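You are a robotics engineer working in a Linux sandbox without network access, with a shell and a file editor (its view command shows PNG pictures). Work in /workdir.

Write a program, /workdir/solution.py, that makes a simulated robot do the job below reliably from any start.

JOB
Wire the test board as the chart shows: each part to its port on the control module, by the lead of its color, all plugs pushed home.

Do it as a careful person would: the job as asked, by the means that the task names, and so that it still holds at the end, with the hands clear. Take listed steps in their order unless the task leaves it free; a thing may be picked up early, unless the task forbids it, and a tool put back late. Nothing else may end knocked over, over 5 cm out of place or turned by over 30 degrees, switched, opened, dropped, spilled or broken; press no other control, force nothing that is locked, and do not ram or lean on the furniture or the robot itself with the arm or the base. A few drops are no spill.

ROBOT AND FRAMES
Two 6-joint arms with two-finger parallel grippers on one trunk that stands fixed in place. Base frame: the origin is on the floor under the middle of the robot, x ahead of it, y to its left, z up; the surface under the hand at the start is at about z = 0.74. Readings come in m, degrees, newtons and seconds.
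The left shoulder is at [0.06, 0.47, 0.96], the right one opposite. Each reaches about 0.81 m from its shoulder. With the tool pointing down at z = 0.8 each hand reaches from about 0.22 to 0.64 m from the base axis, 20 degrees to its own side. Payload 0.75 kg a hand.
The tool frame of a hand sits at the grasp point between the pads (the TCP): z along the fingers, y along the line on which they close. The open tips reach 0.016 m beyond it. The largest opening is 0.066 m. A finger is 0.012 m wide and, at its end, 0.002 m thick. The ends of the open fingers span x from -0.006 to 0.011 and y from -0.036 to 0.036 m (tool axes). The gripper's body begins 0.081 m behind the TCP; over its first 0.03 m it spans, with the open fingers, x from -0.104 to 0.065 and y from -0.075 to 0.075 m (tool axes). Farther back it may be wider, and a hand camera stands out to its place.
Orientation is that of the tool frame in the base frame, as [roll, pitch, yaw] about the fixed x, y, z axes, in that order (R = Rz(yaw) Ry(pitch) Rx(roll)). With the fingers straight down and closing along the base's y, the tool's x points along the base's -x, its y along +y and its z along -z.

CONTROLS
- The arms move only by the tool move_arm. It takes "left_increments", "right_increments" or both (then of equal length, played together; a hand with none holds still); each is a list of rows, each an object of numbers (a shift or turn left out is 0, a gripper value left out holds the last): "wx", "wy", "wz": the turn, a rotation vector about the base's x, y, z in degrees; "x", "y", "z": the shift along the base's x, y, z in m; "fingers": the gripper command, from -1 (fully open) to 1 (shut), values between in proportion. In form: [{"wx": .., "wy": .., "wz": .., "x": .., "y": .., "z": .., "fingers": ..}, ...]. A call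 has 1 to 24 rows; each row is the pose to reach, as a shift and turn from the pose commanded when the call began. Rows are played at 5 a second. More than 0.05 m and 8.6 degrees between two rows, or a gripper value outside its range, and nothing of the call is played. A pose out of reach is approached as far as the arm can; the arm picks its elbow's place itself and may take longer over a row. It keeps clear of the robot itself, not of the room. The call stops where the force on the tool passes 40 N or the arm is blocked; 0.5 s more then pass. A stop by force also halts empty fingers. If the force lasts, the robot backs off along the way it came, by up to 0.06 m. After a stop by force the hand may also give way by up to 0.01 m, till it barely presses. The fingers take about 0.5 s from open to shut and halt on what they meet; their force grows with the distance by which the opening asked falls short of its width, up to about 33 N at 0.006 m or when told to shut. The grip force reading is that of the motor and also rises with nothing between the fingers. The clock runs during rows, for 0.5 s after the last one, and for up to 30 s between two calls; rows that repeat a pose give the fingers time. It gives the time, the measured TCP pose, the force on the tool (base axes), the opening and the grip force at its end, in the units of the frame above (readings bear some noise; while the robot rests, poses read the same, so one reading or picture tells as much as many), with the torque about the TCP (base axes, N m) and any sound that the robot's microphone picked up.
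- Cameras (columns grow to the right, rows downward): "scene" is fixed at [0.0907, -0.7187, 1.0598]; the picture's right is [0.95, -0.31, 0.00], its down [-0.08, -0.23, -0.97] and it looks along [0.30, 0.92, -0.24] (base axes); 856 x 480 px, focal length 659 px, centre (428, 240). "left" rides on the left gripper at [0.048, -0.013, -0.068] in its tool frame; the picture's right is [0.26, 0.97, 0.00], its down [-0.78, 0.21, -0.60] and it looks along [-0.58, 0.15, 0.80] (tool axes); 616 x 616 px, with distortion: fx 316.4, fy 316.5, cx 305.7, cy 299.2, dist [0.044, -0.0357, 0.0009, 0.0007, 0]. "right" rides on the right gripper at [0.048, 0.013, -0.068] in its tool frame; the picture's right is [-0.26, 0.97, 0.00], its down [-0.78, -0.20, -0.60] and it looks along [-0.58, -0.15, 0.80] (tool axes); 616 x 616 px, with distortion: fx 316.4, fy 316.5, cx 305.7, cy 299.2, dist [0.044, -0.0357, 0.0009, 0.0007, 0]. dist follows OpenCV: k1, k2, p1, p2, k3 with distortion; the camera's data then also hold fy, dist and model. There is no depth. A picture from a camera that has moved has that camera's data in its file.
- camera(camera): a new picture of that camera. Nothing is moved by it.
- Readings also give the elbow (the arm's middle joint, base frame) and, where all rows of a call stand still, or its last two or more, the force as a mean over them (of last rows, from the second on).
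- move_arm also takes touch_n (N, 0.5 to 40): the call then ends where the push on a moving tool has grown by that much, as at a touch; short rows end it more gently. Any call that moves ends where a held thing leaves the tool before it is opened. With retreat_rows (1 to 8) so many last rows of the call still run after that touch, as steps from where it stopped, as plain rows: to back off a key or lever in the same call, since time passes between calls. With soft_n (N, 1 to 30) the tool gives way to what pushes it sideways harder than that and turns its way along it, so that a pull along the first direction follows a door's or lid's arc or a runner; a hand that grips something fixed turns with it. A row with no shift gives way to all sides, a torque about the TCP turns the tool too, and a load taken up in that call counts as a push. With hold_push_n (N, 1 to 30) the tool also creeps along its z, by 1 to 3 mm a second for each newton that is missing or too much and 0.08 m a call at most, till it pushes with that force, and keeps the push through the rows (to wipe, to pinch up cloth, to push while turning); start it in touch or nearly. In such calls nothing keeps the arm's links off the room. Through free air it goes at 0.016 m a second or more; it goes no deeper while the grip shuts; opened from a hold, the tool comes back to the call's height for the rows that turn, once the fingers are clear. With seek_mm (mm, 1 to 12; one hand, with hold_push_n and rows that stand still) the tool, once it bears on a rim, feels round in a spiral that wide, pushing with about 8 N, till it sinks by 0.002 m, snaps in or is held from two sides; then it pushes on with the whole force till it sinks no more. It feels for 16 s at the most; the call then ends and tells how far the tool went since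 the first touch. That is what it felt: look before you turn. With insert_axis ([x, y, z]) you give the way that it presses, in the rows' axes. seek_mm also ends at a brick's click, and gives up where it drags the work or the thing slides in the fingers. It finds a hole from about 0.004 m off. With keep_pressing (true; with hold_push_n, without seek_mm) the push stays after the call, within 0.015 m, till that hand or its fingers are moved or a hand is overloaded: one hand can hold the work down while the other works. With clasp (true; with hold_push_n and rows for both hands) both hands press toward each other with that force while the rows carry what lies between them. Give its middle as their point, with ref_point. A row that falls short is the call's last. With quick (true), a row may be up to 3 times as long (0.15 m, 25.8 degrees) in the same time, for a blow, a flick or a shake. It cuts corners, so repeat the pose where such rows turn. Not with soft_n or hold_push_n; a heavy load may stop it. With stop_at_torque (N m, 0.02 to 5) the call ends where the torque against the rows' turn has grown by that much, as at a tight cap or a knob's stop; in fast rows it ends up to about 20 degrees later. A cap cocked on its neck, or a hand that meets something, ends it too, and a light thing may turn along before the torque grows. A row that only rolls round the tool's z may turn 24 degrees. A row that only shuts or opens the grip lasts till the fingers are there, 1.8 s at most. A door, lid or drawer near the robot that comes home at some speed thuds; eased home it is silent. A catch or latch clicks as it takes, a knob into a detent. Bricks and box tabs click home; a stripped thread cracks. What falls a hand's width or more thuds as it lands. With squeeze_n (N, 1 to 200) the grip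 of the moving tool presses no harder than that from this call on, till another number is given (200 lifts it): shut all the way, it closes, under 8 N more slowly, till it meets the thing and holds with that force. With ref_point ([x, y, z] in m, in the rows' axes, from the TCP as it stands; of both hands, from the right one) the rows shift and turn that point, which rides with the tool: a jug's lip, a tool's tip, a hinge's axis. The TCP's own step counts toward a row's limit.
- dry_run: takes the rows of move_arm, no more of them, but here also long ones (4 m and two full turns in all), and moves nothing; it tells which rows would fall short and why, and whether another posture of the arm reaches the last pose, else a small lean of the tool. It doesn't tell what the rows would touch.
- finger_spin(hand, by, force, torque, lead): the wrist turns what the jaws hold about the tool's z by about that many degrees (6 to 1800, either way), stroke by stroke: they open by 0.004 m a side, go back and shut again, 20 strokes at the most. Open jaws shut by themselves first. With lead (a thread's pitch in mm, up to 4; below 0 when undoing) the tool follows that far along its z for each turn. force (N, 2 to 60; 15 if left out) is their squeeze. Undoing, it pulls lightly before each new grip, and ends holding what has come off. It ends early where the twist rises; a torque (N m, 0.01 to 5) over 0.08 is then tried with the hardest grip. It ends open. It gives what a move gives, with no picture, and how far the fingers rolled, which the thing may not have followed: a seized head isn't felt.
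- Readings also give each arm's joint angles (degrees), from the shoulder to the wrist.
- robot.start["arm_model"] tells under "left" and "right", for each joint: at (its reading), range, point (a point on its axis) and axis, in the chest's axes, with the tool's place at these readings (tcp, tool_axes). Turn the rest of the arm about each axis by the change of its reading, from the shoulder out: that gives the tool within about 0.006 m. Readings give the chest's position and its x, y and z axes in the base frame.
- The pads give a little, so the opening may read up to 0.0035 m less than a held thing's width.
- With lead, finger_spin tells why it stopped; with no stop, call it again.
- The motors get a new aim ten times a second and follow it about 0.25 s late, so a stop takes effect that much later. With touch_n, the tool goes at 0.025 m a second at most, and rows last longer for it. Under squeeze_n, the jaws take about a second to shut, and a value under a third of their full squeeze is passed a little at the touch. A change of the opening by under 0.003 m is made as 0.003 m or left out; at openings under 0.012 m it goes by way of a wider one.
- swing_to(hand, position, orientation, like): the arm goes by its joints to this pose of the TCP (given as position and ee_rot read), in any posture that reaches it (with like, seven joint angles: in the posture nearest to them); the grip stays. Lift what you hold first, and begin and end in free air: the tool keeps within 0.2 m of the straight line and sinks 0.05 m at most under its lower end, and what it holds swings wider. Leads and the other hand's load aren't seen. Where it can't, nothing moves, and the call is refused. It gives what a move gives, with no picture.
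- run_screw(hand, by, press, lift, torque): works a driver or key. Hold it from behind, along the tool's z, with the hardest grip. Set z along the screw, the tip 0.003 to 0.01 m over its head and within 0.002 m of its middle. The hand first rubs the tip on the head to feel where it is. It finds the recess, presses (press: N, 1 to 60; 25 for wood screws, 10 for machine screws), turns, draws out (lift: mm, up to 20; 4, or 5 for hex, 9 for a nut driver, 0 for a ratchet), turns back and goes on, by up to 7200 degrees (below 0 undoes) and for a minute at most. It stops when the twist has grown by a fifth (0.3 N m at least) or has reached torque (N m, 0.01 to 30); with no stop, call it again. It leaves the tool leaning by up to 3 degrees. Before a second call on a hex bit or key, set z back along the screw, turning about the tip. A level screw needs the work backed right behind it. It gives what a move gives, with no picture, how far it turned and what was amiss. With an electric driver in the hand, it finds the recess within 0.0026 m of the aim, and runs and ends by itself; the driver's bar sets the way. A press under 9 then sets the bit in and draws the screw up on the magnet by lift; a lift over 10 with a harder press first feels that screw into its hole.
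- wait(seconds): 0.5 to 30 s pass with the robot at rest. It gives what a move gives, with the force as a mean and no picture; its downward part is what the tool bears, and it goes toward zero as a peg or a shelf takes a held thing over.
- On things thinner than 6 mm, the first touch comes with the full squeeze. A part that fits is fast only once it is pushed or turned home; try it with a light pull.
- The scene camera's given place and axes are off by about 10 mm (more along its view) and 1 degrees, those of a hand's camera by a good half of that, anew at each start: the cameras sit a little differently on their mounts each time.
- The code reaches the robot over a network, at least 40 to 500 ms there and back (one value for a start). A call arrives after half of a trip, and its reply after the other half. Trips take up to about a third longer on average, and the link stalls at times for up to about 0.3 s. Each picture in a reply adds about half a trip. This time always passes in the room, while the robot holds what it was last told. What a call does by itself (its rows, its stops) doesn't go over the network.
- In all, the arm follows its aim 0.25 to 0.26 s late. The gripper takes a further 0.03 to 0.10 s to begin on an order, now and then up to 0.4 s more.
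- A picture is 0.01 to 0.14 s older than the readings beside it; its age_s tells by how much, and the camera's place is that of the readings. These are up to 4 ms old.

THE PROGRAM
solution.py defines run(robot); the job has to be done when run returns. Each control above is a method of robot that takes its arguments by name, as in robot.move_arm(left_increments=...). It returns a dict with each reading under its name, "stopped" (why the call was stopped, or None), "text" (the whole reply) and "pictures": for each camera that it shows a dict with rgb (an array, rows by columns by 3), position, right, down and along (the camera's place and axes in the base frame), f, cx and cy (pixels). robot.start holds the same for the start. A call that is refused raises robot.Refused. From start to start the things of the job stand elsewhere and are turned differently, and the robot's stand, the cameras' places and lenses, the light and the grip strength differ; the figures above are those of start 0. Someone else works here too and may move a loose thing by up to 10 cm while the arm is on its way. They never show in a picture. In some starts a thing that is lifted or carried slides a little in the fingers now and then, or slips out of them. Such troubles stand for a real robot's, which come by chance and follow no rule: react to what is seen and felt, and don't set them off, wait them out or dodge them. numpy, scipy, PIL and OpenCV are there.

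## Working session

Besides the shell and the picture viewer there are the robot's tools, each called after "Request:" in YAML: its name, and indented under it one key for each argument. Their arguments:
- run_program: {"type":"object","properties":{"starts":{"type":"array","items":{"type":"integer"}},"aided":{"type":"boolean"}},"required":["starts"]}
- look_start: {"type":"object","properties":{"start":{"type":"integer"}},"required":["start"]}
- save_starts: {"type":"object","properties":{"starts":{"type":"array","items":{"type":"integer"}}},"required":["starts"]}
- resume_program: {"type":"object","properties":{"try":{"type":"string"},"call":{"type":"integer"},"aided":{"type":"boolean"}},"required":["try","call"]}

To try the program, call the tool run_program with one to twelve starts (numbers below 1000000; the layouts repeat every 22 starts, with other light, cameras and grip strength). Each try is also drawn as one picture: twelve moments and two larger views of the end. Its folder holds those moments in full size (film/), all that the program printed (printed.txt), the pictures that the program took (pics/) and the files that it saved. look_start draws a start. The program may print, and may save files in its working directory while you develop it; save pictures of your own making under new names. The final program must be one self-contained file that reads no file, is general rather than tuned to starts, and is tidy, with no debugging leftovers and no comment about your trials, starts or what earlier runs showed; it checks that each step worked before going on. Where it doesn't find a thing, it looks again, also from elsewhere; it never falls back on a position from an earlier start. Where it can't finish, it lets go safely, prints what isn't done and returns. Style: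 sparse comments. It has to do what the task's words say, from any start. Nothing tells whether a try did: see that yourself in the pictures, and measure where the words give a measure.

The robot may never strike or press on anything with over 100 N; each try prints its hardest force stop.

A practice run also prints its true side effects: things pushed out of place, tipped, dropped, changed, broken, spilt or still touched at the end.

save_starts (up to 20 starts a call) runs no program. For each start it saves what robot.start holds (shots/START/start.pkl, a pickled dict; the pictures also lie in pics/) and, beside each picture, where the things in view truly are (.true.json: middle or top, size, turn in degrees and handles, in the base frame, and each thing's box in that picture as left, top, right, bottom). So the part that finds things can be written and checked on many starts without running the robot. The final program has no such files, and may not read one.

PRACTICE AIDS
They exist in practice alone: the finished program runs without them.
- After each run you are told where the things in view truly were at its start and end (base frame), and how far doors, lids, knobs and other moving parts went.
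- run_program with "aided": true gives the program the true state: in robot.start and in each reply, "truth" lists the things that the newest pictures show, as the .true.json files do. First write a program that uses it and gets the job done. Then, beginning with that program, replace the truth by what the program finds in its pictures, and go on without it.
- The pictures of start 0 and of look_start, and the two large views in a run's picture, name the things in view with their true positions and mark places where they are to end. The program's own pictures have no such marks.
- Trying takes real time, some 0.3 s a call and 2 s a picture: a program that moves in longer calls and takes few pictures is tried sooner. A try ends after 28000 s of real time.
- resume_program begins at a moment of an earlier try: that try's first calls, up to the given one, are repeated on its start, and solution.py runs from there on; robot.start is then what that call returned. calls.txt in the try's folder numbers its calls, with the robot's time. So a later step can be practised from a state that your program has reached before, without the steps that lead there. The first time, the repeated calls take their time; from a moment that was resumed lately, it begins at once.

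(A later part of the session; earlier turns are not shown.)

```bash
cd /workdir; cat src/a_geom.py src/e_arm.py src/f_room.py
```

```text
import copy
import itertools

import cv2
import numpy as np
from scipy.ndimage import gaussian_filter1d, map_coordinates
from scipy.optimize import least_squares
from scipy.spatial.transform import Rotation

MM = 0.001
DEG = np.pi / 180
TABLE = 0.74


# ---------------------------------------------------------------- poses

def pose(R=np.eye(3), p=(0, 0, 0)):
    T = np.eye(4)
    T[:3, :3], T[:3, 3] = R, p
    return T


def shift(x=0.0, y=0.0, z=0.0):
    return pose(p=(x, y, z))


def turn(axis, angle):
    i, j = {"x": (1, 2), "y": (2, 0), "z": (0, 1)}[axis]
    T = np.eye(4)
    T[i, i] = T[j, j] = np.cos(angle)
    T[j, i], T[i, j] = np.sin(angle), -np.sin(angle)
    return T


def twist(v):
    return pose(Rotation.from_rotvec(v[:3]).as_matrix(), v[3:])


def untwist(T):
    return np.r_[Rotation.from_matrix(T[:3, :3]).as_rotvec(), T[:3, 3]]


def inv(T):
    return pose(T[:3, :3].T, -T[:3, :3].T @ T[:3, 3])


def apply(T, X):
    return np.asarray(X, float) @ T[:3, :3].T + T[:3, 3]


def gap(A, B):
    """Turn and shift from pose B to pose A, in the axes that both are given in."""
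    return np.r_[Rotation.from_matrix(A[:3, :3] @ B[:3, :3].T).as_rotvec(), A[:3, 3] - B[:3, 3]]


def moved(T, v):
    return pose(Rotation.from_rotvec(v[:3]).as_matrix() @ T[:3, :3], T[:3, 3] + v[3:])


def heading(T):
    return np.arctan2(T[1, 0], T[0, 0])


def wrap(a):
    return (a + np.pi) % (2 * np.pi) - np.pi


def norm(v):
    return float(np.linalg.norm(v))


def flat(x, y, z, yaw):
    return shift(x, y, z) @ turn("z", yaw)


def tilted(tilt):
    """The tool pointing down and leaning forward, its camera behind it."""
    return turn("y", np.pi - tilt)


def stance(x, y, z, yaw, tilt):
    return flat(x, y, z, yaw * DEG) @ tilted(tilt * DEG)


def about(point, T):
    return pose(p=point) @ T @ pose(p=-np.asarray(point))


# ---------------------------------------------------------------- arm kinematics

SHOULDER = {"left": np.array([0.06, 0.47, 0.96]), "right": np.array([0.06, -0.47, 0.96])}
UPPER, FORE, HAND = 0.3059, 0.3, 0.2


def forward(side, q):
    return (pose(p=SHOULDER[side]) @ turn("z", q[0]) @ turn("y", q[1]) @ shift(z=UPPER)
            @ turn("y", q[2] - np.pi / 2) @ shift(FORE) @ turn("x", q[3]) @ turn("y", q[4])
            @ turn("x", q[5]) @ shift(HAND) @ turn("y", np.pi / 2))


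def inverse(side, T):
    d = T[:3, 3] - HAND * T[:3, 2] - SHOULDER[side]
    reach = np.clip(norm(d), 0.05, UPPER + FORE - 1e-5)
    lean = np.arctan2(np.hypot(d[0], d[1]), d[2]) - np.arccos(
        (UPPER ** 2 + reach ** 2 - FORE ** 2) / (2 * UPPER * reach))
    bend = np.arccos((reach ** 2 - UPPER ** 2 - FORE ** 2) / (2 * UPPER * FORE))
    yaw = np.arctan2(d[1], d[0])
    M = inv(turn("z", yaw) @ turn("y", lean + bend - np.pi / 2)) @ T @ turn("y", -np.pi / 2)
    roll, pitch = np.arctan2(M[1, 0], -M[2, 0]), np.arccos(np.clip(M[0, 0], -1, 1))
    N = inv(turn("x", roll) @ turn("y", pitch)) @ M
    return np.array([yaw, lean, bend, roll, pitch, np.arctan2(N[2, 1], N[1, 1])])


def jacobian(side, q):
    T = forward(side, q)
    return np.array([gap(forward(side, q + 1e-5 * e), T) / 1e-5 for e in np.eye(6)]).T


# ---------------------------------------------------------------- one arm

DEAD_BAND = np.array([0.1, 0.85, 0.35, 0.15, 0.2, 0.15]) * DEG
DROOP = np.array([0, 2.3, 1.5, 3, 3, 0]) * DEG
STIFFNESS = np.array([78, 290, 250, 52, 120, 6])
LOWEST = np.array([-170, -95, 8, -130, 10, -172]) * DEG
HIGHEST = np.array([170, 70, 160, 130, 122, 172]) * DEG
FULL_OPENING = 0.066
ROW_KEYS = ("wx", "wy", "wz", "x", "y", "z")


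def steps_between(A, B, shift_step, turn_step):
    g = gap(B, A)
    n = int(max(norm(g[3:]) / shift_step, norm(g[:3]) / turn_step)) + 1
    return [moved(A, g * (i + 1) / n) for i in range(n)]


class Arm:
    """Moves are given as true poses; `offsets` tells how far the joints are from their readings."""

    def __init__(self, robot, side):
        self.robot, self.side = robot, side
        self.offsets, self.slack, self.dead_band = np.zeros(6), np.zeros(6), DEAD_BAND
        self.pressing, self.snapped, self.popped = None, False, False
        self.take(robot.start)
        view = View(robot.start["pictures"][side])
        self.nominal = inv(view.T) @ forward(side, self.read)
        self.mount, self.gains = self.nominal, np.ones(3)

    def take(self, reply):
        R = Rotation.from_euler("xyz", reply[self.side + "_ee_rot"], degrees=True).as_matrix()
        self.read = inverse(self.side, pose(R, reply[self.side + "_position"]))
        self.opening = reply[self.side + "_opening"]
        self.reply = reply

    @property
    def joints(self):
        return self.read + self.offsets

    @property
    def tool(self):
        return forward(self.side, self.joints)

    def margin(self, q):
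        """Degrees that are left to the nearest end of a joint's useful range."""
        read = q - self.offsets
        return float(np.minimum(read - LOWEST, HIGHEST - read).min() / DEG)

    def aim(self, read, slack, force=(0, 0, 0)):
        """The command under which the soft joints rest at these readings and push with this force."""
        J = jacobian(self.side, read)
        return forward(self.side, read + self.dead_band * slack + DROOP * J[5] + J[3:].T @ force / STIFFNESS)

    def play(self, rows, opening=None, **options):
        rows = [dict(zip(ROW_KEYS, map(float, np.r_[row[:3] / DEG, row[3:]]))) for row in rows]
        if opening is not None:
            rows[0]["fingers"] = float(np.clip(1 - 2 * opening / FULL_OPENING, -1, 1))
        self.take(self.robot.move_arm(**{self.side + "_increments": rows}, **options))
        self.snapped |= "snap" in self.reply["text"]
        self.popped |= "pop" in self.reply["text"]
        return self.reply["stopped"]

    def follow(self, path, opening=None, rest=1, forces=None, **options):
        """Go through these joint angles, each joint led by its dead band. Tells why it stopped, if it did."""
        aims = [self.aim(self.read, self.slack) if self.pressing is None else self.pressing]
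        slacks, before = [self.slack], self.joints
        for q, force in zip(path, np.zeros((len(path), 3)) if forces is None else forces):
            slack = np.where(np.abs(q - before) > 0.03 * DEG, np.sign(q - before), slacks[-1])
            more = steps_between(aims[-1], self.aim(q - self.offsets, slack, force), 0.048, 8.3 * DEG)
            aims, slacks, before = aims + more, slacks + [slack] * len(more), q
        aims, slacks = aims + aims[-1:] * rest, slacks + slacks[-1:] * rest
        self.pressing = None if forces is None else aims[-1]
        for first in range(0, len(aims) - 1, 24):
            rows = [gap(T, aims[first]) for T in aims[first + 1:first + 25]]
            self.slack = slacks[first + len(rows)]
            stopped = self.play(rows, opening, **options)
            if stopped:
                self.pressing = None
                return stopped
        return None

    def press(self, poses, forces):
        """Go through these poses in touch with something, pushing on it with these forces."""
        return self.follow([inverse(self.side, T) for T in poses], forces=forces)

    def reach(self, target):
        """Go slowly to a pose at which the hand may touch something. Tells by how much it is missed."""
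        for _ in range(2):
            poses = steps_between(self.tool, target, 0.008, 6 * DEG)
            self.pressing = None
            self.press(poses, np.zeros((len(poses), 3)))
            miss = gap(self.tool, target)[3:]
            note("   miss", miss / MM, self.reply[self.side + "_ft_force"])  #D
            if norm(miss) < 0.003 or miss[2] > 0.003:
                break
        return miss

    def relax(self):
        if self.pressing is not None:
            rest = steps_between(self.pressing, self.aim(self.read, np.zeros(6)), 0.025, 3 * DEG)
            self.play([gap(T, self.pressing) for T in rest + rest[-1:]])
            self.pressing, self.slack = None, np.zeros(6)

    def feel_dead_band(self):
        short = []
        for way in (1, -1) * 4:
            q = self.joints + way * np.array([1, -1, 1.5, 1.5, -1.5, 1.5]) * DEG
            self.follow([q])
            short.append(self.slack * (q - self.joints))
        self.dead_band = np.clip(self.dead_band + np.median(short[1:], 0) / 2, 0.4 * DEAD_BAND, 1.5 * DEAD_BAND)
        note("dead band", self.side, (self.dead_band / DEG).round(2).tolist(), (np.array(short[1:]) / DEG / 2).std(0).round(2).tolist())  #D

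    def line(self, A, B, step=0.03):
        return [inverse(self.side, T) for T in steps_between(A, B, step, 6 * DEG)]

    def sweep(self, a, b, step=0.04):
        """Evenly spaced joint angles from a to b."""
        fine = [a + (b - a) * s for s in np.linspace(0, 1, 13)]
        gaps = [gap(forward(self.side, q), forward(self.side, p)) for p, q in zip(fine, fine[1:])]
        n = int(12 * max(max(norm(g[3:]) / step, norm(g[:3]) / (7.5 * DEG)) for g in gaps)) + 1
        return [a + (b - a) * (i + 1) / n for i in range(n)]

    def slide(self, target, step=0.03, **options):
        return self.follow(self.line(self.tool, target, step), **options)

    def travel(self, target, height, opening=None, step=0.035):
        """Rise to a height, cross over and come down on the target."""
        start, end = (shift(z=max(0, height - T[2, 3])) @ T for T in (self.tool, target))
        crossing = self.line(start, end, step)
        jumps = np.abs(np.diff([inverse(self.side, start)] + crossing, axis=0))
        if jumps.max() > 25 * DEG or min(map(self.margin, crossing)) < min(0, self.margin(crossing[-1])):
            crossing = []
            for q in self.sweep(inverse(self.side, start), inverse(self.side, end), step):
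                T = forward(self.side, q)
                crossing.append(inverse(self.side, shift(z=height - T[2, 3]) @ T) if T[2, 3] < height - MM else q)
        rise = self.line(self.tool, start, step) if start[2, 3] > self.tool[2, 3] + MM else []
        descent = self.line(end, target, 0.6 * step) if end[2, 3] > target[2, 3] + MM else []
        return self.follow(rise + crossing + descent, opening)

    def grip(self, opening):
        return self.play([np.zeros(6)] * 4, opening)

    def look(self):
        view = View(self.robot.camera(camera=self.side)["pictures"][self.side], self.gains)
        self.read = inverse(self.side, view.T @ self.nominal)
        view.T = self.tool @ inv(self.mount)
        for body in finger_bodies(self.opening):
            view.blocked |= view.hull(apply(self.mount, body), 4)
        return view

# ---------------------------------------------------------------- where the board and the arms truly are

class Survey:
    """Kalman filter over the joint offsets of both arms and the board's place and heading."""

    def __init__(self, arms):
        self.arms = arms
        self.state = np.r_[np.zeros(12), 0.5, 0.1, TABLE + SOCKET_HEIGHT, 0]
        joints = np.array([0.8, 1, 1.2, 3.5, 2.5, 3.5]) * DEG
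        self.cov = np.diag(np.r_[joints, joints, 0.3, 0.3, 0.005, 10 * DEG] ** 2)

    @property
    def board(self):
        return flat(*self.state[12:])

    @property
    def table(self):
        return self.state[14] - SOCKET_HEIGHT

    def socket(self, name):
        return self.board @ shift(y=SOCKETS[name] * MM)

    def add(self, arm, view, fit):
        """Learn from a fit of the board, unless it contradicts what is known."""
        mine = np.arange(6) + 6 * self.arms.index(arm)
        cov = self.cov.copy()
        cov[mine, mine] += (0.08 * DEG) ** 2
        noise = (np.linalg.inv(fit.info + np.diag([10.0] * 3 + [100.0] * 3))
                 + np.diag([0.35 * DEG] * 3 + [1.2 * MM] * 3) ** 2)

        def miss(x):
            seen = arm.mount @ inv(forward(arm.side, arm.read + x[mine])) @ flat(*x[12:])
            return untwist(inv(fit.T @ fit.to_pivot) @ seen @ fit.to_pivot)

        x = self.state
        for _ in range(3):
            e = miss(x)
            H = np.array([miss(x + 1e-6 * d) - e for d in np.eye(len(x))]).T / 1e-6
            surprise = e + H @ (self.state - x)
            S = H @ cov @ H.T + noise
            gain = cov @ H.T @ np.linalg.inv(S)
            x = self.state - gain @ surprise
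        if surprise @ np.linalg.solve(S, surprise) > 60:
            return False
        self.state, self.cov = x, cov - gain @ H @ cov
        for i, each in enumerate(self.arms):
            each.offsets = x[6 * i:6 * i + 6]
        view.T = arm.tool @ inv(arm.mount)
        return True

    def fit_board(self, arm, view, taken=(), radius=12):
        """The board's fit near where it is expected; None if too little of it is seen."""
        prior, image, model = inv(view.T) @ self.board, board_image(view), board_model(taken)
        start = slide_edges(view, slopes(view, image), model(prior), prior, radius, 3)
        loose = radius / 12
        fit = Fit(view, image, model, prior, loose * np.array([0.8 * DEG] * 3 + [3 * MM] * 3), (6, 4, 3, 2), 1.0,
                  start, apply(inv(prior), arm.mount[:3, 3]))
        return fit if fit.share > 0.55 and fit.count > 50 else None


def white_gains(view, fit):
    """Colour gains that make the board's labels a neutral 200."""
    X = np.array([[x, y + s, PLATE_TOP] for y in SOCKETS.values() if abs(y) > MODULE
                  for x in range(-24, -5, 2) for s in range(-25, 26, 2)]) * MM
    u = view.pixels(apply(fit.T, X))
    colours = nearest(view.rgb, u[view.sees(u) & ~behind(inv(fit.T)[:3, 3], X, BOARD_BODIES)])
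    if len(colours) < 60:
        return None
    grey = colours.mean(1)
    return 200 / np.median(colours[grey >= np.percentile(grey, 55)], 0)
```

```bash
cd /workdir; cat src/g_plan.py src/h_bench.py
```

```text
# ---------------------------------------------------------------- which hand can do what

PAD, FINGER_END = np.array([3.7, 0, 11.5]) * MM, np.array([4.8, 0, 16]) * MM
FINGER_TIPS = np.array([[x, y, 16] for x in (-0.3, 10) for y in (-17, 17)]) * MM
HAND_POINTS = np.array([[x, s * y, z] for s in (1, -1) for x, y, z in (
    (-8, 28, -8), (14, 28, -8), (-22, 45, -46), (22, 45, -46), (-28, 75, -81), (28, 75, -81),
    (-104, 30, -81), (66, 34, -57))]) * MM
WRIST_POINTS = np.array([[x, s * y, z] for s in (1, -1) for x, y, z in (
    (-26, 108, -175), (26, 108, -175), (90, 0, -100), (0, 52, 0))]) * MM
TRUNK_FRONT = 0.155
OBSTACLES = np.r_[BOARD_BODIES, np.array([[[27, PLATE_ENDS[0], -38], [120, PLATE_ENDS[1], 30]],
                                          [[125, -500, -38], [400, 500, 300]],
                                          [[-35, 430, -38], [120, 700, 95]]]) * MM]
SOCKET_TILTS = range(10, 41, 5)
TABLE_TILTS = range(-20, 41, 5)


def grasp(tilt, back=None, lift=0):
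    """The tool in a plug's frame. A strongly tilted hand is for far sockets and grips farther back."""
    back = np.interp(tilt, (25, 40), (15.5, 18.5)) if back is None else back
    return shift(-back * MM, 0, (0.5 + lift) * MM) @ tilted(tilt * DEG) @ pose(p=-PAD)


def backed(T, distance):
    return T @ shift(z=-distance)


def finger_space(opening, height):
    """Points in and between the ends of the open fingers."""
    half = opening / MM / 2 + 2.5
    return np.array([[x, y, 16 - up] for up in np.arange(0, height, 2.5) for y in np.linspace(-half, half, 15)
                     for x in np.arange(-0.3 - 0.35 * up, 11 + 0.2 * up, 2.5)]) * MM


def needed_space(grip, opening):
    """Points (plug's frame) that must be free: between the open fingers, and over the plug ahead of them."""
    ahead = np.mgrid[apply(grip, PAD)[0] / MM:11:2.5, -5:6:2.5, 10:40:2.5].reshape(3, -1).T
    X = np.r_[apply(grip, finger_space(opening, 42)) / MM, ahead]
    return X[(np.abs(X[:, 1]) > BODY[1, 1] + 1) | (X[:, 2] > BODY[1, 2] + 1)] * MM


def around_cable(slant):
    return (0.016 + 0.010 * abs(np.sin(slant * DEG))) / np.cos(slant * DEG)


class Planner:
    def __init__(self, survey):
        self.survey = survey

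    def clearance(self, T):
        """Millimetres between the hand at this pose and what stands on the bench."""
        X = apply(inv(self.survey.board) @ T, HAND_POINTS)
        outside = np.maximum(OBSTACLES[:, :1] - X, X - OBSTACLES[:, 1:]).max(2)
        return float(min(outside.min(), X[:, 2].min() + SOCKET_HEIGHT) / MM)

    def ease(self, arm, T):
        """How comfortably the arm takes this pose; below 0 it doesn't."""
        q = inverse(arm.side, T)
        from_shoulder = norm((T[:3, 3] - SHOULDER[arm.side])[:2]) - 0.2
        from_trunk = apply(forward(arm.side, q - arm.offsets), WRIST_POINTS)[:, 0].min() - TRUNK_FRONT
        return min(arm.margin(q), self.clearance(T), from_shoulder / MM, from_trunk / MM, 8.0)

    def ease_above(self, arm, T):
        return min(self.ease(arm, T), self.ease(arm, backed(T, 0.05)))

    def ways_in(self, name):
        """The arms and tilts that serve a socket, with how well they do."""
        socket = self.survey.socket(name)
        ways = {(arm, tilt): min(self.ease(arm, socket @ shift(x, 0, z) @ grasp(tilt))
                                 for x, z in ((0, 0), (-0.035, 0.035)))
                for arm in self.survey.arms for tilt in SOCKET_TILTS}
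        enough = min(4.0, max(ways.values()) - 0.8)
        return {way: ease - 0.05 * abs(way[1] - 22) for way, ease in ways.items() if ease >= enough}

    def skew(self, arm, socket, held):
        """The slight turn of the plug that keeps the shoulder short of its stop at a far socket."""
        for angle in np.arange(0, 3.6, 0.5) * DEG * (-1 if arm.side == "left" else 1):
            q = inverse(arm.side, socket @ shift(-3 * MM) @ turn("z", angle) @ inv(held))
            if q[1] - arm.offsets[1] < HIGHEST[1] - 1 * DEG:
                break
        return turn("z", angle)

    def grasps(self, plug, name):
        """The arms and tilts with which a plug can be taken up, and what each is worth."""
        ways = self.ways_in(name)
        inserting = {arm for arm, _ in ways}
        options = {}
        for arm, tilt in itertools.product(self.survey.arms, TABLE_TILTS):
            ease = self.ease_above(arm, plug @ grasp(tilt))
            if ease > 1:
                worth = 30 + ways[arm, tilt] if (arm, tilt) in ways else 18 * (arm in inserting) - 0.1 * abs(tilt - 20)
                options[arm, tilt] = worth + min(ease, 5)
        return options

    def lookout(self, arm, place):
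        """The steepest pose from which the hand's camera has a place on the table in plain view."""
        for tilt, yaw in itertools.product((-10, 0, 10, 20, 30), (0, 20, -20)):
            T = backed(stance(place[0] - 0.02, place[1], self.survey.table, yaw, tilt), 0.23)
            if self.ease(arm, T) > 2:
                return T, tilt
        return None, np.inf

    def cable_grip(self, plug, place, angle, pull):
        """The cost, arm, pose and opening for taking a plug's cable where it runs at this angle."""
        options = []
        for arm, flip, slant, tilt in itertools.product(self.survey.arms, (0, 180), range(-60, 61, 15), (0, -12, 12, -24)):
            yaw = wrap(angle + (flip + slant) * DEG)
            options.append(((slant / 20) ** 2 + abs(tilt) / 8 + abs(yaw), arm,
                            flat(*place, yaw) @ tilted(tilt * DEG) @ pose(p=-FINGER_END), around_cable(slant)))
        for cost, arm, T, opening in sorted(options, key=lambda option: option[0]):
            if self.ease_above(arm, T) > 1 and self.ease_above(arm, pose(p=pull) @ T) > 1:
                X = apply(inv(plug) @ T, finger_space(opening + 0.008, 22)) / MM
                if not np.any(np.all((X > BODY[0] - [9, 4, 9]) & (X < BODY[1] + [14, 4, 4]), 1)):
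                    return cost, arm, T, opening
        return np.inf, None, None, None

    def tug(self, plug, cable, anchor, room):
        """How to pull a cable, given as rows of length, x, y and angle, so that its plug comes to lie free."""
        def free(places, enough):
            return np.minimum(room[tuple(Map.cell(places).T)], enough)

        middle, to_board = apply(plug, MIDDLE), inv(self.survey.board)
        angles, lengths = (grid.ravel() for grid in np.meshgrid(np.arange(0, 360, 20) * DEG, (0.04, 0.06, 0.08, 0.11)))
        pulls = np.c_[np.cos(angles), np.sin(angles), 0 * angles] * lengths[:, None]
        choices = []
        for length, x, y, angle in cable:
            place = np.array([x, y, self.survey.table])
            ends = place + pulls
            taut = np.minimum(1, norm(middle - place) / np.linalg.norm(middle - ends, axis=1, keepdims=True))
            trailing = ends + (middle - ends) * taut
            lands = trailing + np.exp(-(length / 0.06) ** 2) * (middle + pulls - trailing)
            x, y, _ = apply(to_board, lands).T
            astray = np.max([0.285 - lands[:, 0], 0.25 - ends[:, 0], x + 0.075, np.abs(y - 0.02) - 0.3, 0 * x], 0)
            if anchor is not None:
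                reach = max(norm(place - anchor), 0.31 - length)
                astray += 3 * np.maximum(np.linalg.norm(ends - anchor, axis=1) - reach, 0)
            crossing = np.mean([free(start + s * (end - start), 10) for start, end in ((place, ends), (middle, lands))
                                for s in (0.25, 0.5, 0.75, 1)], 0)
            worth = (free(lands, 36) + 5 * free(place, 16) + 2 * crossing - 800 * astray - 50 * lengths - 60 * length
                     - 40 * np.maximum(-np.cos(angles - angle) - 0.2, 0))
            choices.append((worth.max(), place, angle, pulls[worth.argmax()]))
        best, best_worth = None, -np.inf
        for worth, place, angle, pull in sorted(choices, key=lambda choice: -choice[0]):
            if worth < best_worth:
                break
            cost, *grip = self.cable_grip(plug, place, angle, pull)
            if worth - cost > best_worth:
                best, best_worth = (*grip, angle, pull), worth - cost
        return best

    def spot(self, plug, anchor, room, turns, worth):
        """A free place on the table near a plug, within its lead's reach of the anchor, by `worth`."""
        middle, board = apply(plug, MIDDLE), self.survey.board
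        farthest = 1.0 if anchor is None else max(0.3, norm((middle - anchor)[:2]) - 0.01)
        spots = []
        for x, y, change in itertools.product(np.arange(-0.26, -0.079, 0.015), np.arange(-0.29, 0.33, 0.015), turns):
            place = apply(board, [x, y, 0.008 - SOCKET_HEIGHT])
            way = norm((place - middle)[:2])
            if place[0] < 0.275 or way > 0.3 or (anchor is not None and norm((place - anchor)[:2]) > farthest):
                continue
            spot = lying(place, heading(plug) + change * DEG)
            free = room[tuple(Map.cell(apply(spot, [[0.005, 0, 0], [-0.014, 0, 0], [-0.035, 0, 0]])).T)].min()
            spots.append((0.5 * min(free, 28) + min(free, 14) - 40 * way - 0.03 * abs(change), spot))
        best, best_worth = None, -np.inf
        for value, spot in sorted(spots, key=lambda s: -s[0]):
            if value < best_worth:
                break
            value += worth(spot)
            if value > best_worth:
                best, best_worth = spot, value
        return best

# ---------------------------------------------------------------- looking over the bench

WIRING = {"red": ("heater", "port 3"), "blue": ("inlet valve", "port 1"), "yellow": ("door switch", "port 5"),
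          "green": ("wash motor", "port 2"), "white": ("sensor", "port 4")}
PARKED = {"left": stance(0.33, 0.45, 1.0, 0, 0), "right": stance(0.33, -0.42, 1.0, 0, 0)}
BOARD_VIEWS = {"left": [(0.42, 0.14, 0.90, 0, 45), (0.40, 0.05, 0.87, 45, 10), (0.38, 0.28, 0.88, -40, 20),
                        (0.38, 0.22, 0.92, 0, 35), (0.44, 0.10, 0.93, 0, 30)],
               "right": [(0.42, -0.02, 0.90, 0, 45), (0.38, -0.10, 0.87, -40, 15), (0.36, -0.05, 0.87, 60, 30),
                         (0.38, -0.10, 0.92, 0, 35), (0.44, -0.06, 0.93, 0, 30)]}
LOOKOUTS = [(-0.17, 0.20), (-0.17, -0.20), (-0.25, -0.24), (-0.25, 0.16), (-0.11, 0.24), (-0.11, -0.2), (-0.11, 0.02),
            (-0.25, -0.04), (-0.22, 0.34), (-0.11, 0.38)]
BOARD_SPACE = [[-2, -900, -38], [900, 900, 40]]
LABEL_SPACE = [[PLATE_FRONT - 1, PLATE_ENDS[0], -38], [0, PLATE_ENDS[1], -26]]
TABLE_SPACE = [[-300, -330, -39], [0, 520, -38]]
HIGH = 0.87


class Failed(Exception):
    """A step did not work."""


class Bench:
    def __init__(self, robot):
        self.arms = {side: Arm(robot, side) for side in ("left", "right")}
        self.survey = Survey(list(self.arms.values()))
        self.planner = Planner(self.survey)
        self.start_views = {side: View(robot.start["pictures"][side]) for side in self.arms}
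        self.parked, self.seated = set(), {}
        self.last_seen = {colour: [] for colour in WIRING}
        self.clutter = {colour: np.zeros(Map.SIZE, bool) for colour in WIRING}

    def park(self, arm):
        for _ in range(3):
            if arm.side not in self.parked and not arm.travel(PARKED[arm.side], HIGH, FULL_OPENING):
                self.parked.add(arm.side)

    def use(self, arm):
        for other in self.arms.values():
            if other is not arm:
                self.park(other)
        self.parked.discard(arm.side)

    def calibrate(self):
        for side, arm in self.arms.items():
            view = self.start_views[side]
            for place in BOARD_VIEWS[side]:
                fit = find_mount(view, arm.nominal, arm.opening)
                note("mount", side, round(fit.share, 2), untwist(inv(arm.nominal) @ fit.T) * U)  #D
                if fit.share > 0.7:
                    arm.mount = fit.T
                    break
                self.use(arm)
                arm.travel(stance(*place), HIGH, FULL_OPENING)
                view = arm.look()
                view.blocked[:] = 0
            self.use(arm)
            good = 0
            for place in BOARD_VIEWS[side] * 2:
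                arm.travel(stance(*place), HIGH, FULL_OPENING)
                view = arm.look()
                fit = self.survey.fit_board(arm, view, radius=24) if good else search_board(view, arm.mount[:3, 3])
                if fit and self.survey.add(arm, view, fit):
                    gains = None if good else white_gains(view, fit)
                    arm.gains = arm.gains if gains is None else gains
                    good += 1
                if good == 3:
                    break
            if not good:
                raise Failed("the board was not found")
            arm.travel(stance(0.44, 0.15 if side == "left" else -0.15, 0.86, 0, 15), HIGH)
            arm.feel_dead_band()
        note("board", self.survey.state[12:] * [1e3, 1e3, 1e3, 57.3], self.survey.state[:12] / DEG)  #D

    def fit_board(self, arm, view):
        """The board's fit, with the leads in front of it left out."""
        view = copy.copy(view)
        leads = np.any([coloured(view, colour) for colour in ("red", "green", "blue")], 0)
        view.blocked = view.blocked | cv2.dilate(leads.astype(np.uint8), disc(3))
        return self.survey.fit_board(arm, view, self.seated)

    def see(self, arm):
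        """A picture, and the board's pose in its camera's frame."""
        view = arm.look()
        fit = self.fit_board(arm, view)
        return view, fit.T if fit and self.survey.add(arm, view, fit) else inv(view.T) @ self.survey.board

    def leads_in(self, view, board):
        """Masks of the leads in a picture, by colour, without the board and the plugs that stick in it."""
        def region(*boxes):
            mask = behind(inv(board)[:3, 3], far, np.array(boxes) * MM, 0).reshape(pixels.shape[:2])
            return cv2.resize(np.uint8(mask), view.blocked.shape[::-1], interpolation=cv2.INTER_NEAREST) > 0

        pixels = np.dstack(np.meshgrid(*(np.arange(1.5, size, 4) for size in view.size)))
        far = apply(inv(board), view.rays(pixels))
        free = ~region(BOARD_SPACE, *(BODY + [[-2, SOCKETS[name] - 2, -2], [2, SOCKETS[name] + 2, 2]] for name in self.seated))
        wood = region(TABLE_SPACE) & ~region(LABEL_SPACE)
        return {colour: coloured(view, colour) & free & (wood | (colour != "white")) for colour in WIRING}

    def look_at(self, place, colours, hands):
        """Sightings of the loose plugs of these colours around a place, by colour."""
        def cost(arm):
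            return (lookouts[arm][1] + 12 * (arm.side in self.parked) + 12 * (arm not in hands)
                    + 80 * abs(place[1] - SHOULDER[arm.side][1]))

        lookouts = {arm: self.planner.lookout(arm, place) for arm in self.arms.values()}
        arm = min(lookouts, key=cost)
        if lookouts[arm][0] is None:
            return {}
        self.use(arm)
        arm.travel(lookouts[arm][0], HIGH, FULL_OPENING)
        view, board = self.see(arm)
        table, masks = self.survey.table, self.leads_in(view, board)
        visible = Map.of(view, (view.blocked == 0).astype(np.uint8), table) > 0
        for colour, mask in masks.items():
            self.clutter[colour][visible] = Map.of(view, mask.astype(np.uint8), table + 0.005)[visible] > 0
        found = {colour: [Sighting(view, fit, masks, colour) for fit in find_plugs(view, colour, table, masks[colour])
                          if norm((apply(view.T @ fit.T, MIDDLE) - view.T[:3, 3])[:2]) < 0.25] for colour in colours}
        note(" look", arm.side, (np.array(place) / MM).round(), lookouts[arm][1], {c: [show(s.plug) for s in p] for c, p in found.items() if p})  #D
        return found

    def scan(self, wanted, hint=None, hands=()):
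        """Look at one place after another until so many loose plugs of each colour are found."""
        places = [apply(self.survey.board, [x, y, 0])[:2] for x, y in LOOKOUTS]
        if hint is not None:
            places = [hint] + sorted(places, key=lambda place: norm((place - hint) * [1.5, 1]))
        found = {colour: [] for colour in wanted}
        for place in places:
            missing = [colour for colour in wanted if len(found[colour]) < wanted[colour]]
            if not missing:
                break
            for colour, sightings in self.look_at(place, missing, hands).items():
                for new in sightings:
                    if all(norm((new.middle - old.middle)[:2]) > 0.025 for old in found[colour]):
                        found[colour].append(new)
        return found

    def room(self, colour):
        """Distance to the nearest other lead, in mm, over the map."""
        others = np.any([mask for other, mask in self.clutter.items() if other != colour], 0)
        return cv2.distanceTransform((~others).astype(np.uint8), cv2.DIST_L2, 3)

    def anchor(self, colour):
        """Where a lead's cable leaves the plug that is home; None if neither is."""
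        ends = [apply(self.survey.socket(name), [BOOT_END * MM, 0, 0]) for name in WIRING[colour] if name in self.seated]
        return ends[0] if ends else None

    def stands_out(self, view, board, name):
        """How far the plug stands out of this socket, in mm; None if it isn't seen there."""
        socket = board @ shift(y=SOCKETS[name] * MM)
        plug = seated_plug(view, self.seated[name], socket)
        note("  check", name, plug and (round(plug.share, 2), plug.count, untwist(inv(socket) @ plug.T) * U))  #D
        return -(inv(socket) @ plug.T)[0, 3] / MM if plug else None
```

```bash
cd /workdir; cat src/i_errand.py
```

```text
# ---------------------------------------------------------------- one plug on its way to its socket

PLUG_WIDTHS, SIDE_WIDTHS, CABLE_WIDTHS = (0.0158, 0.0177), (0.0135, 0.0158), (0.001, 0.0075)
AROUND_PLUG, CLOSE_AROUND, LETTING_GO, CAGE = 0.030, 0.0245, 0.027, 0.0205
FINGER_PLACES = {(back, opening, lift): 0.6 * (back is not None) + 0.7 * (opening < AROUND_PLUG) + lift ** 2 / 14
                 for back in (None, 10.5, 21.5) for opening in (AROUND_PLUG, CLOSE_AROUND) for lift in (0, 4)}
CROWDED = 65
NOSE_TIP = np.array([NOSE[1, 0] * MM, 0, 0])
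DOWN = np.array([0, 0, -1.0])


class Errand:
    """`held` is the plug's pose in the tool's frame, while it is in the fingers. `hint` is where to look for it."""

    def __init__(self, bench, colour, name):
        self.bench, self.survey, self.planner = bench, bench.survey, bench.planner
        self.colour, self.name = colour, name
        self.arm = self.held = self.hint = None
        self.failed_grasps, self.failed_places = [], []
        self.tugs = self.failures = self.rolls = 0

    @property
    def plug(self):
        return self.arm.tool @ self.held

    @property
    def pad(self):
        return apply(inv(self.held), PAD)

    @property
    def hands(self):
        return [arm for arm, _ in self.planner.ways_in(self.name)]

    # ------------------------------------------------------------ taking up

    def level(self, plug):
        """A lying plug's pose with its flattest side up, and without the slight leans that are only noise."""
        middle = apply(plug, MIDDLE)
        middle[2] = max(middle[2], self.survey.table + 0.004)
        pitch = np.clip(-np.arcsin(plug[2, 0]), -30 * DEG, 30 * DEG)
        roll = np.clip(wrap(4 * np.arctan2(plug[2, 1], plug[2, 2])) / 4, -15 * DEG, 15 * DEG)
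        return lying(middle, heading(plug), roll * (abs(roll) > 9 * DEG), pitch * (abs(pitch) > 5 * DEG))

    def refit(self, plug, radius):
        """A sighting of the plug near where it was seen; None if it isn't there."""
        view = self.arm.look()
        images = plug_images(view, self.colour)
        fit = plug_near(view, images, slopes(view, images), apply(plug, MIDDLE), self.survey.table,
                        heading(plug) + np.arange(-18, 19, 6) * DEG, radius)
        note("  refit", round(fit.share, 2), is_plug(fit), show(view.T @ fit.T), gap(view.T @ fit.T, plug)[3:] / MM)  #D
        masks = self.bench.leads_in(view, inv(view.T) @ self.survey.board)
        return Sighting(view, fit, masks, self.colour) if is_plug(fit) else None

    def finger_place(self, sightings, tilts):
        """The tilt, and where along the plug, how wide open and how high the fingers meet least else."""
        plug, choices = self.level(sightings[-1].plug), []
        for tilt, place in itertools.product(tilts, FINGER_PLACES):
            back, opening, lift = place
            X = needed_space(grasp(tilt, back, lift), opening)
            x, y, z = apply(inv(self.survey.board) @ plug, X).T / MM
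            on_plate = (x > PLATE_FRONT) & (PLATE_ENDS[0] < y) & (y < PLATE_ENDS[1]) & (z < PLATE_TOP)
            crowd = crowding(sightings, plug, X) + 3 * int(on_plate.sum())
            cost = np.sqrt(crowd) + FINGER_PLACES[place] + 2.5 * self.failed_places.count(place) - 0.5 * tilts[tilt]
            choices.append((cost, crowd, tilt, place))
        note("  place", min(choices, key=lambda choice: choice[0])[1:], max(choices, key=lambda choice: (choice[3] == (None, AROUND_PLUG, 0), tilts[choice[2]]))[1:3])  #D
        return min(choices, key=lambda choice: choice[0])[1:]

    def take_up(self, sighting, tilts):
        """Grip a plug with one of these tilts. Tells whether it did, which it doesn't among other leads."""
        arm = self.arm
        self.bench.use(arm)
        arm.travel(backed(self.level(sighting.plug) @ grasp(max(tilts, key=tilts.get)), 0.05), 0.85, AROUND_PLUG)
        near = self.refit(sighting.plug, 0.012)
        if near is None:
            raise Failed("the plug was not where it had been seen")
        crowd, tilt, place = self.finger_place([sighting, near], tilts)
        if crowd > CROWDED * (1 + self.tugs / 2) / (1 + 2 * self.failures):
            return False
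        back, opening, lift = place
        grip = grasp(tilt, back, lift)
        arm.slide(backed(self.level(near.plug) @ grip, 0.02), 0.012, opening=opening if opening < AROUND_PLUG else None)
        plug = self.level((self.refit(near.plug, 0.005) or near).plug)
        too_low = apply(plug, corners(BODY) * MM)[:, 2].min() + MM - apply(plug @ grip, FINGER_TIPS)[:, 2].min()
        self.failed_places.append(place)
        self.shut_at(shift(z=max(0, too_low)) @ plug @ grip, (SIDE_WIDTHS[0], PLUG_WIDTHS[1]))
        self.failed_places.pop()
        self.held = inv(grip)
        return True

    def shut_at(self, target, widths):
        if self.arm.reach(target)[2] > 0.007:
            raise Failed("the fingers did not get down")
        self.arm.grip(0)
        note("  grip", self.arm.opening)  #D
        if not widths[0] < self.arm.opening < widths[1]:
            raise Failed("the fingers did not close on the right thing")

    def check_grip(self):
        if self.arm.opening < SIDE_WIDTHS[0]:
            self.held = None
            raise Failed("the plug slipped out")

    def look_at_held(self):
        view = self.arm.look()
        fit = held_plug(view, self.colour, self.arm.mount @ self.held, self.pad)
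        note("  in hand", round(fit.share, 2), [fit.share_of(k) for k in range(2)], untwist(inv(self.held) @ inv(self.arm.mount) @ fit.T) * U)  #D
        if fit.share > 0.45:
            self.held = inv(self.arm.mount) @ fit.T
        return view

    def draped(self, view):
        """Whether another lead hangs over the plug in the fingers."""
        T = self.arm.mount @ self.held
        body, whole = (view.hull(apply(T, box * MM)) for box in (corners(BODY), np.r_[corners(BODY), corners(NOSE)]))
        body &= 1 - view.hull(apply(T, corners(NOSE) * MM), 4)
        covered = [np.sum(coloured(view, colour) & (cv2.erode(body if colour == "white" else whole, disc(4)) > 0))
                   for colour in WIRING if colour != self.colour]
        note("  draped", int(max(covered)))  #D
        return max(covered) > 200

    def lift(self):
        """Lift the plug, and draw it out from under a lead that comes up with it."""
        for _ in range(3):
            self.arm.slide(shift(z=0.04) @ self.arm.tool, 0.015)
            self.check_grip()
            if not self.draped(self.look_at_held()):
                return
            drawn = pose(p=-0.045 * self.plug[:3, 0] * [1, 1, 0] + 0.035 * DOWN) @ self.arm.tool
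            if self.planner.ease(self.arm, drawn) < 0:
                return
            self.arm.slide(drawn, 0.012)

    # ------------------------------------------------------------ drawing a plug into the open by its cable

    def tug(self, sighting):
        table = self.survey.table
        plan = self.planner.tug(sighting.plug, sighting.cable(table), self.bench.anchor(self.colour), self.bench.room(self.colour))
        self.tugs += 1
        if plan is None:
            raise Failed("the cable can't be reached")
        self.arm, grip, opening, angle, pull = plan
        note(" tug", self.colour, show(sighting.plug), self.arm.side, (apply(grip, FINGER_END) / MM).round(), "yaw", round(heading(grip @ tilted(0)) / DEG), "tilt", round(np.arccos(-grip[2, 2]) / DEG), "opening", round(opening, 3), pull / MM)  #D
        self.bench.use(self.arm)
        self.arm.travel(backed(grip, 0.04), 0.85, opening)
        view = self.arm.look()
        plan = cv2.GaussianBlur(Map.of(view, np.float32(coloured(view, self.colour)), table + 0.003), (0, 0), 1.5)
        along, across = np.array([np.cos(angle), np.sin(angle), 0]), np.array([-np.sin(angle), np.cos(angle), 0])
        offsets = np.arange(-14, 15) * MM
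        score = sum(plan[tuple(Map.cell(apply(grip, FINGER_END) + s * MM * along + np.outer(offsets, across)).T)]
                    for s in range(-8, 9, 4))
        note("  cable", round(score.max(), 1), offsets[score.argmax()] / MM)  #D
        if score.max() < 1.5:
            raise Failed("the cable was not where it had been seen")
        grip = pose(p=offsets[score.argmax()] * across) @ grip
        self.arm.slide(backed(grip, 0.02), 0.01)
        self.shut_at(grip, CABLE_WIDTHS)
        arc = [pose(p=s * pull - height * DOWN) @ grip for s, height in ((0, 0), (0.05, 0.01), (0.3, 0.028), (0.9, 0.028), (1, 0.006))]
        self.arm.follow([q for A, B in zip(arc, arc[1:]) for q in self.arm.line(A, B, 0.012)])
        note("  pulled", self.arm.opening)  #D
        self.hint = (sighting.middle + pull)[:2]
        self.let_go()

    # ------------------------------------------------------------ laying down

    def carry(self, plug):
        stopped = self.arm.travel(plug @ inv(self.held), self.survey.table + 0.085, step=0.022)
        self.hint = self.arm.tool[:2, 3]
        self.check_grip()
        if stopped:
            raise Failed("the lead or the hand caught on something")

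    def spot(self, turns, worth=lambda spot: 0):
        def total(spot):
            return 3 * min(self.planner.ease_above(self.arm, spot @ inv(self.held)) - 3, 0) + worth(spot)

        spot = self.planner.spot(self.plug, self.bench.anchor(self.colour), self.bench.room(self.colour), turns, total)
        if spot is None:
            raise Failed("there was no place to lay the plug down")
        note("  spot", show(spot), round(total(spot), 1))  #D
        return spot

    def let_go(self, opening=LETTING_GO):
        self.arm.relax()
        self.arm.grip(max(opening, self.arm.opening))
        self.arm.slide(backed(self.arm.tool, 0.05), 0.02)
        self.held = None

    def lay_down(self, spot):
        self.carry(shift(z=0.012) @ spot)
        self.arm.reach(spot @ inv(self.held))
        self.let_go()

    def roll_over(self):
        """Twist the cable of a plug that lies on its side, tip the plug past its edge and let it down."""
        def tipped(spot, angle):
            return shift(z=0.002 + 0.00027 * abs(angle)) @ spot @ about(MIDDLE, turn("x", angle * DEG)) @ inv(self.held)

        def ease(spot, way):
            return min(min(self.planner.ease(self.arm, T) for T in (
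                tipped(spot, 30 * way), tipped(spot, 60 * way), shift(z=0.1) @ tipped(spot, 90 * way))) - 3, 0)

        ways = [self.rolls] if self.rolls else [1, -1]
        spot = self.spot((-20, 0, 20), lambda spot: 2 * max(ease(spot, way) for way in ways))
        way = self.rolls = max(ways, key=lambda way: ease(spot, way))
        self.carry(shift(z=0.05) @ spot)
        for angle in (50, 100, 115, 60):
            T = shift(z=0.05 + 0.07 * (angle > 90)) @ tipped(spot, way * angle)
            note("  roll", way * angle, round(self.planner.ease(self.arm, T), 1))  #D
            if self.planner.ease(self.arm, T) > 0:
                self.arm.slide(T, 0.02)
        self.arm.slide(tipped(spot, 60 * way), 0.01)
        self.let_go(0.04)

    def hand_over(self):
        """Lay the plug where the hand that serves its socket gets at it."""
        ways = self.planner.ways_in(self.name)
        taker = max(ways, key=ways.get)[0]
        tilts = sorted(tilt for each, tilt in ways if each is taker)

        def ease(spot, tilt):
            return min(0, min(self.planner.ease_above(taker, spot @ about(MIDDLE, turn("z", a * DEG)) @ grasp(tilt))
                              for a in (-25, 25)) - 6)

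        def worth(spot):
            return 2 * max(ease(spot, 0), ease(spot, 20)) + max(-5, ease(spot, tilts[0]))

        self.lay_down(self.spot((-20, 0, 20), worth))

    def regrip(self):
        """Set the plug down between barely open fingers, and grip it as its socket needs."""
        ways = self.planner.ways_in(self.name)
        grip = grasp(max((way for way in ways if way[0] is self.arm), key=ways.get)[1])
        halfway = moved(grip, gap(inv(self.held), grip) / 2)
        spot = self.spot(-heading(self.plug) / DEG * np.array([0, 0.25, 0.5, 0.75, 1]), lambda spot: 3 * min(
            min(self.planner.ease_above(self.arm, spot @ each) for each in (halfway, grip)) - 3, 0))
        note("  retilt", round(np.arctan2(self.held[2, 0], -self.held[2, 2]) / DEG), round(np.arccos(-grip[2, 2]) / DEG))  #D
        self.carry(shift(z=0.012) @ spot)
        self.arm.reach(spot @ inv(self.held))
        self.arm.grip(CAGE)
        self.held = None
        self.arm.slide(shift(z=0.002) @ spot @ grip, 0.004)
        self.shut_at(spot @ grip, PLUG_WIDTHS)
        self.held = inv(grip)
        self.lift()

    # ------------------------------------------------------------ plugging in

    def ready(self):
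        """Whether the plug is held by its middle, and at a tilt with which the arm reaches its socket."""
        x, _, z = self.pad / MM
        ease = self.planner.ease(self.arm, self.survey.socket(self.name) @ inv(self.held))
        note("  pad", self.pad / MM, "ease", round(ease, 1))  #D
        return -24.5 < x < -8.5 and -5 < z < 6 and ease > min(1.0, max(self.planner.ways_in(self.name).values()) - 1.3)

    def at_socket(self, socket, depth, y=0.0, z=0.0):
        """The plug with its nose so many millimetres into the socket and off its middle."""
        skew = self.planner.skew(self.arm, socket, self.held)
        return socket @ shift(depth * MM, y * MM, z * MM) @ skew @ pose(p=-NOSE_TIP)

    def locate(self, socket):
        """The plug in the fingers and its socket, both from one picture."""
        view = self.look_at_held()
        outline = np.r_[corners(BODY), corners(NOSE), corners([[-50, -4, -4], [-28, 4, 4]])] * MM
        view.blocked |= view.hull(apply(self.arm.mount @ self.held, outline), 3)
        fit = self.bench.fit_board(self.arm, view)
        if fit and socket is None:
            self.survey.add(self.arm, view, fit)
        if fit and (socket is None or fit.count > 100 or fit.share_of(list(SOCKETS).index(self.name))[0] >= 10):
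            socket = view.T @ fit.T @ shift(y=SOCKETS[self.name] * MM)
        elif socket is None:
            socket = self.survey.socket(self.name)
        note("  board", fit and (fit.count, round(fit.share, 2), fit.share_of(list(SOCKETS).index(self.name))), "plug", untwist(inv(socket) @ self.plug) * U)  #D
        return socket

    def depth(self, socket):
        return apply(inv(socket) @ self.plug, NOSE_TIP)[0] / MM

    def press(self, socket, places, forces):
        stopped = self.arm.press([self.at_socket(socket, *place) @ inv(self.held) for place in places],
                                 np.outer(np.broadcast_to(forces, len(places)), socket[:3, 0]))
        note("   press", np.max(forces), apply(inv(socket) @ self.plug, NOSE_TIP) / MM, untwist(inv(socket) @ self.plug)[:3] / DEG, self.arm.reply[self.arm.side + "_ft_force"], round(self.arm.read[1] / DEG, 1))  #D
        return stopped

    def stir(self, socket, depth, radius, force, steps=12):
        """Push along the socket while the nose goes round a small circle."""
        angles = np.linspace(0, 2 * np.pi, steps + 1)
        places = [(depth, radius * np.cos(a), radius * np.sin(a)) for a in angles] + [(depth,)]
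        return self.press(socket, places, np.minimum(force, 6 + 4 * np.arange(len(places))))

    def enter(self, socket):
        """Feel the nose into the slot."""
        self.press(socket, [(-2,), (-1,), (0,), (1,), (2,), (2,), (2,)], [0, 0, 0, 0, 1, 3, 5])
        for radius in (1.3, 2.4, 3.4):
            if self.depth(socket) < 4:
                self.stir(socket, 2.5, radius, 6)
            if self.depth(socket) > 1.8:
                self.stir(socket, self.depth(socket) + 2.5, 0.8, 11, 6)
            if self.arm.snapped or self.depth(socket) > 4.8:
                return True
        return False

    def push_home(self, socket):
        """Push harder and harder until the plug snaps in, and then on to the bottom."""
        for force in (16, 22, 26, 28, 31):
            if not self.arm.snapped:
                self.stir(socket, min(10.5, self.depth(socket) + 3), 0.6, force, 6)
        if self.arm.snapped:
            self.stir(socket, 10.5, 0.3, 18, 5)
        return self.arm.snapped

    def insert(self):
        """Tells whether the held plug snapped home."""
        self.carry(self.at_socket(self.survey.socket(self.name), -26))
        socket = None
        for depth in (-17, -10, -4):
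            socket = self.locate(socket)
            if depth == -17 and not self.ready():
                return False
            self.arm.slide(self.at_socket(socket, depth) @ inv(self.held), 0.004)
        self.arm.snapped = False
        if self.enter(socket) and self.push_home(socket):
            return True
        self.arm.relax()
        self.arm.slide(pose(p=-(self.depth(socket) + 18) * MM * socket[:3, 0]) @ self.arm.tool, 0.005)
        self.check_grip()
        self.look_at_held()
        return False

    def inspect(self):
        """Look at a plug that was put in, and push it again unless it is seen to be home. Tells whether it was."""
        ways = self.planner.ways_in(self.name)
        self.arm, tilt = max(ways, key=ways.get)
        self.bench.use(self.arm)
        self.arm.travel(backed(self.survey.socket(self.name) @ grasp(tilt), 0.05), HIGH, AROUND_PLUG)
        view, board = self.bench.see(self.arm)
        out = self.bench.stands_out(view, board, self.name)
        if out is not None and out < (1.3 if any(arm.popped for arm in self.survey.arms) else 2.6):
            return True
        socket = view.T @ board @ shift(y=SOCKETS[self.name] * MM)
        plug = socket @ shift(-(out or 0) * MM)
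        self.arm.slide(backed(plug @ grasp(tilt), 0.022), 0.01)
        self.arm.snapped = False
        try:
            self.shut_at(plug @ grasp(tilt), (SIDE_WIDTHS[0], 0.025))
            self.held = inv(self.arm.tool) @ plug
            self.push_home(socket)
        except Failed as why:
            note("FAILED", self.colour, self.name, "inspection", why)  #D
            if self.arm.opening < SIDE_WIDTHS[0]:
                del self.bench.seated[self.name]
        self.let_go()
        return False

    # ------------------------------------------------------------ the steps in their order

    def choose(self, plug):
        """The best arm for a plug and the worth of its good tilts, shunning those that have failed."""
        options = {(arm, tilt): worth - sum(12 * np.exp(-abs(tilt - failed) / 15)
                                            for other, failed in self.failed_grasps if other is arm)
                   for (arm, tilt), worth in self.planner.grasps(self.level(plug), self.name).items()}
        if not options:
            return None, {}
        best = max(options, key=options.get)
        return best[0], {tilt: worth for (arm, tilt), worth in options.items() if arm is best[0] and worth > options[best] - 4}

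    def bring(self):
        """Take the held plug into its socket, or to where it can be taken up better. Tells whether it is home."""
        if self.arm.opening < PLUG_WIDTHS[0]:
            self.roll_over()
            return False
        self.lift()
        for _ in range(3 if self.arm in self.hands else 0):
            if not self.ready():
                self.regrip()
            if self.ready() and self.insert():
                self.let_go()
                return True
        self.hand_over()
        return False

    def recover(self):
        """Let go of what is in the fingers, on the table."""
        if self.held is not None:
            try:
                self.lay_down(shift(z=0.006) @ self.spot((0,)))
            except Failed:
                self.let_go()
        elif self.arm is not None:
            self.let_go()

    def step(self, sighting):
        """One go at a loose plug. Tells whether it is home."""
        self.hint = sighting.middle[:2]
        self.arm, tilts = self.choose(sighting.plug)
        note(" take", self.colour, show(sighting.plug), self.arm and self.arm.side, tilts and max(tilts, key=tilts.get), "for", self.name)  #D
        try:
            if tilts and self.failures < 2 and self.take_up(sighting, tilts):
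                return self.bring()
            self.failures, tilts = 0, {}
            self.tug(sighting)
        except Failed as why:
            note("FAILED", self.colour, self.name, why)  #D
            if tilts:
                self.failures += 1
                self.failed_grasps.append((self.arm, max(tilts, key=tilts.get)))
            self.recover()
        return False
```

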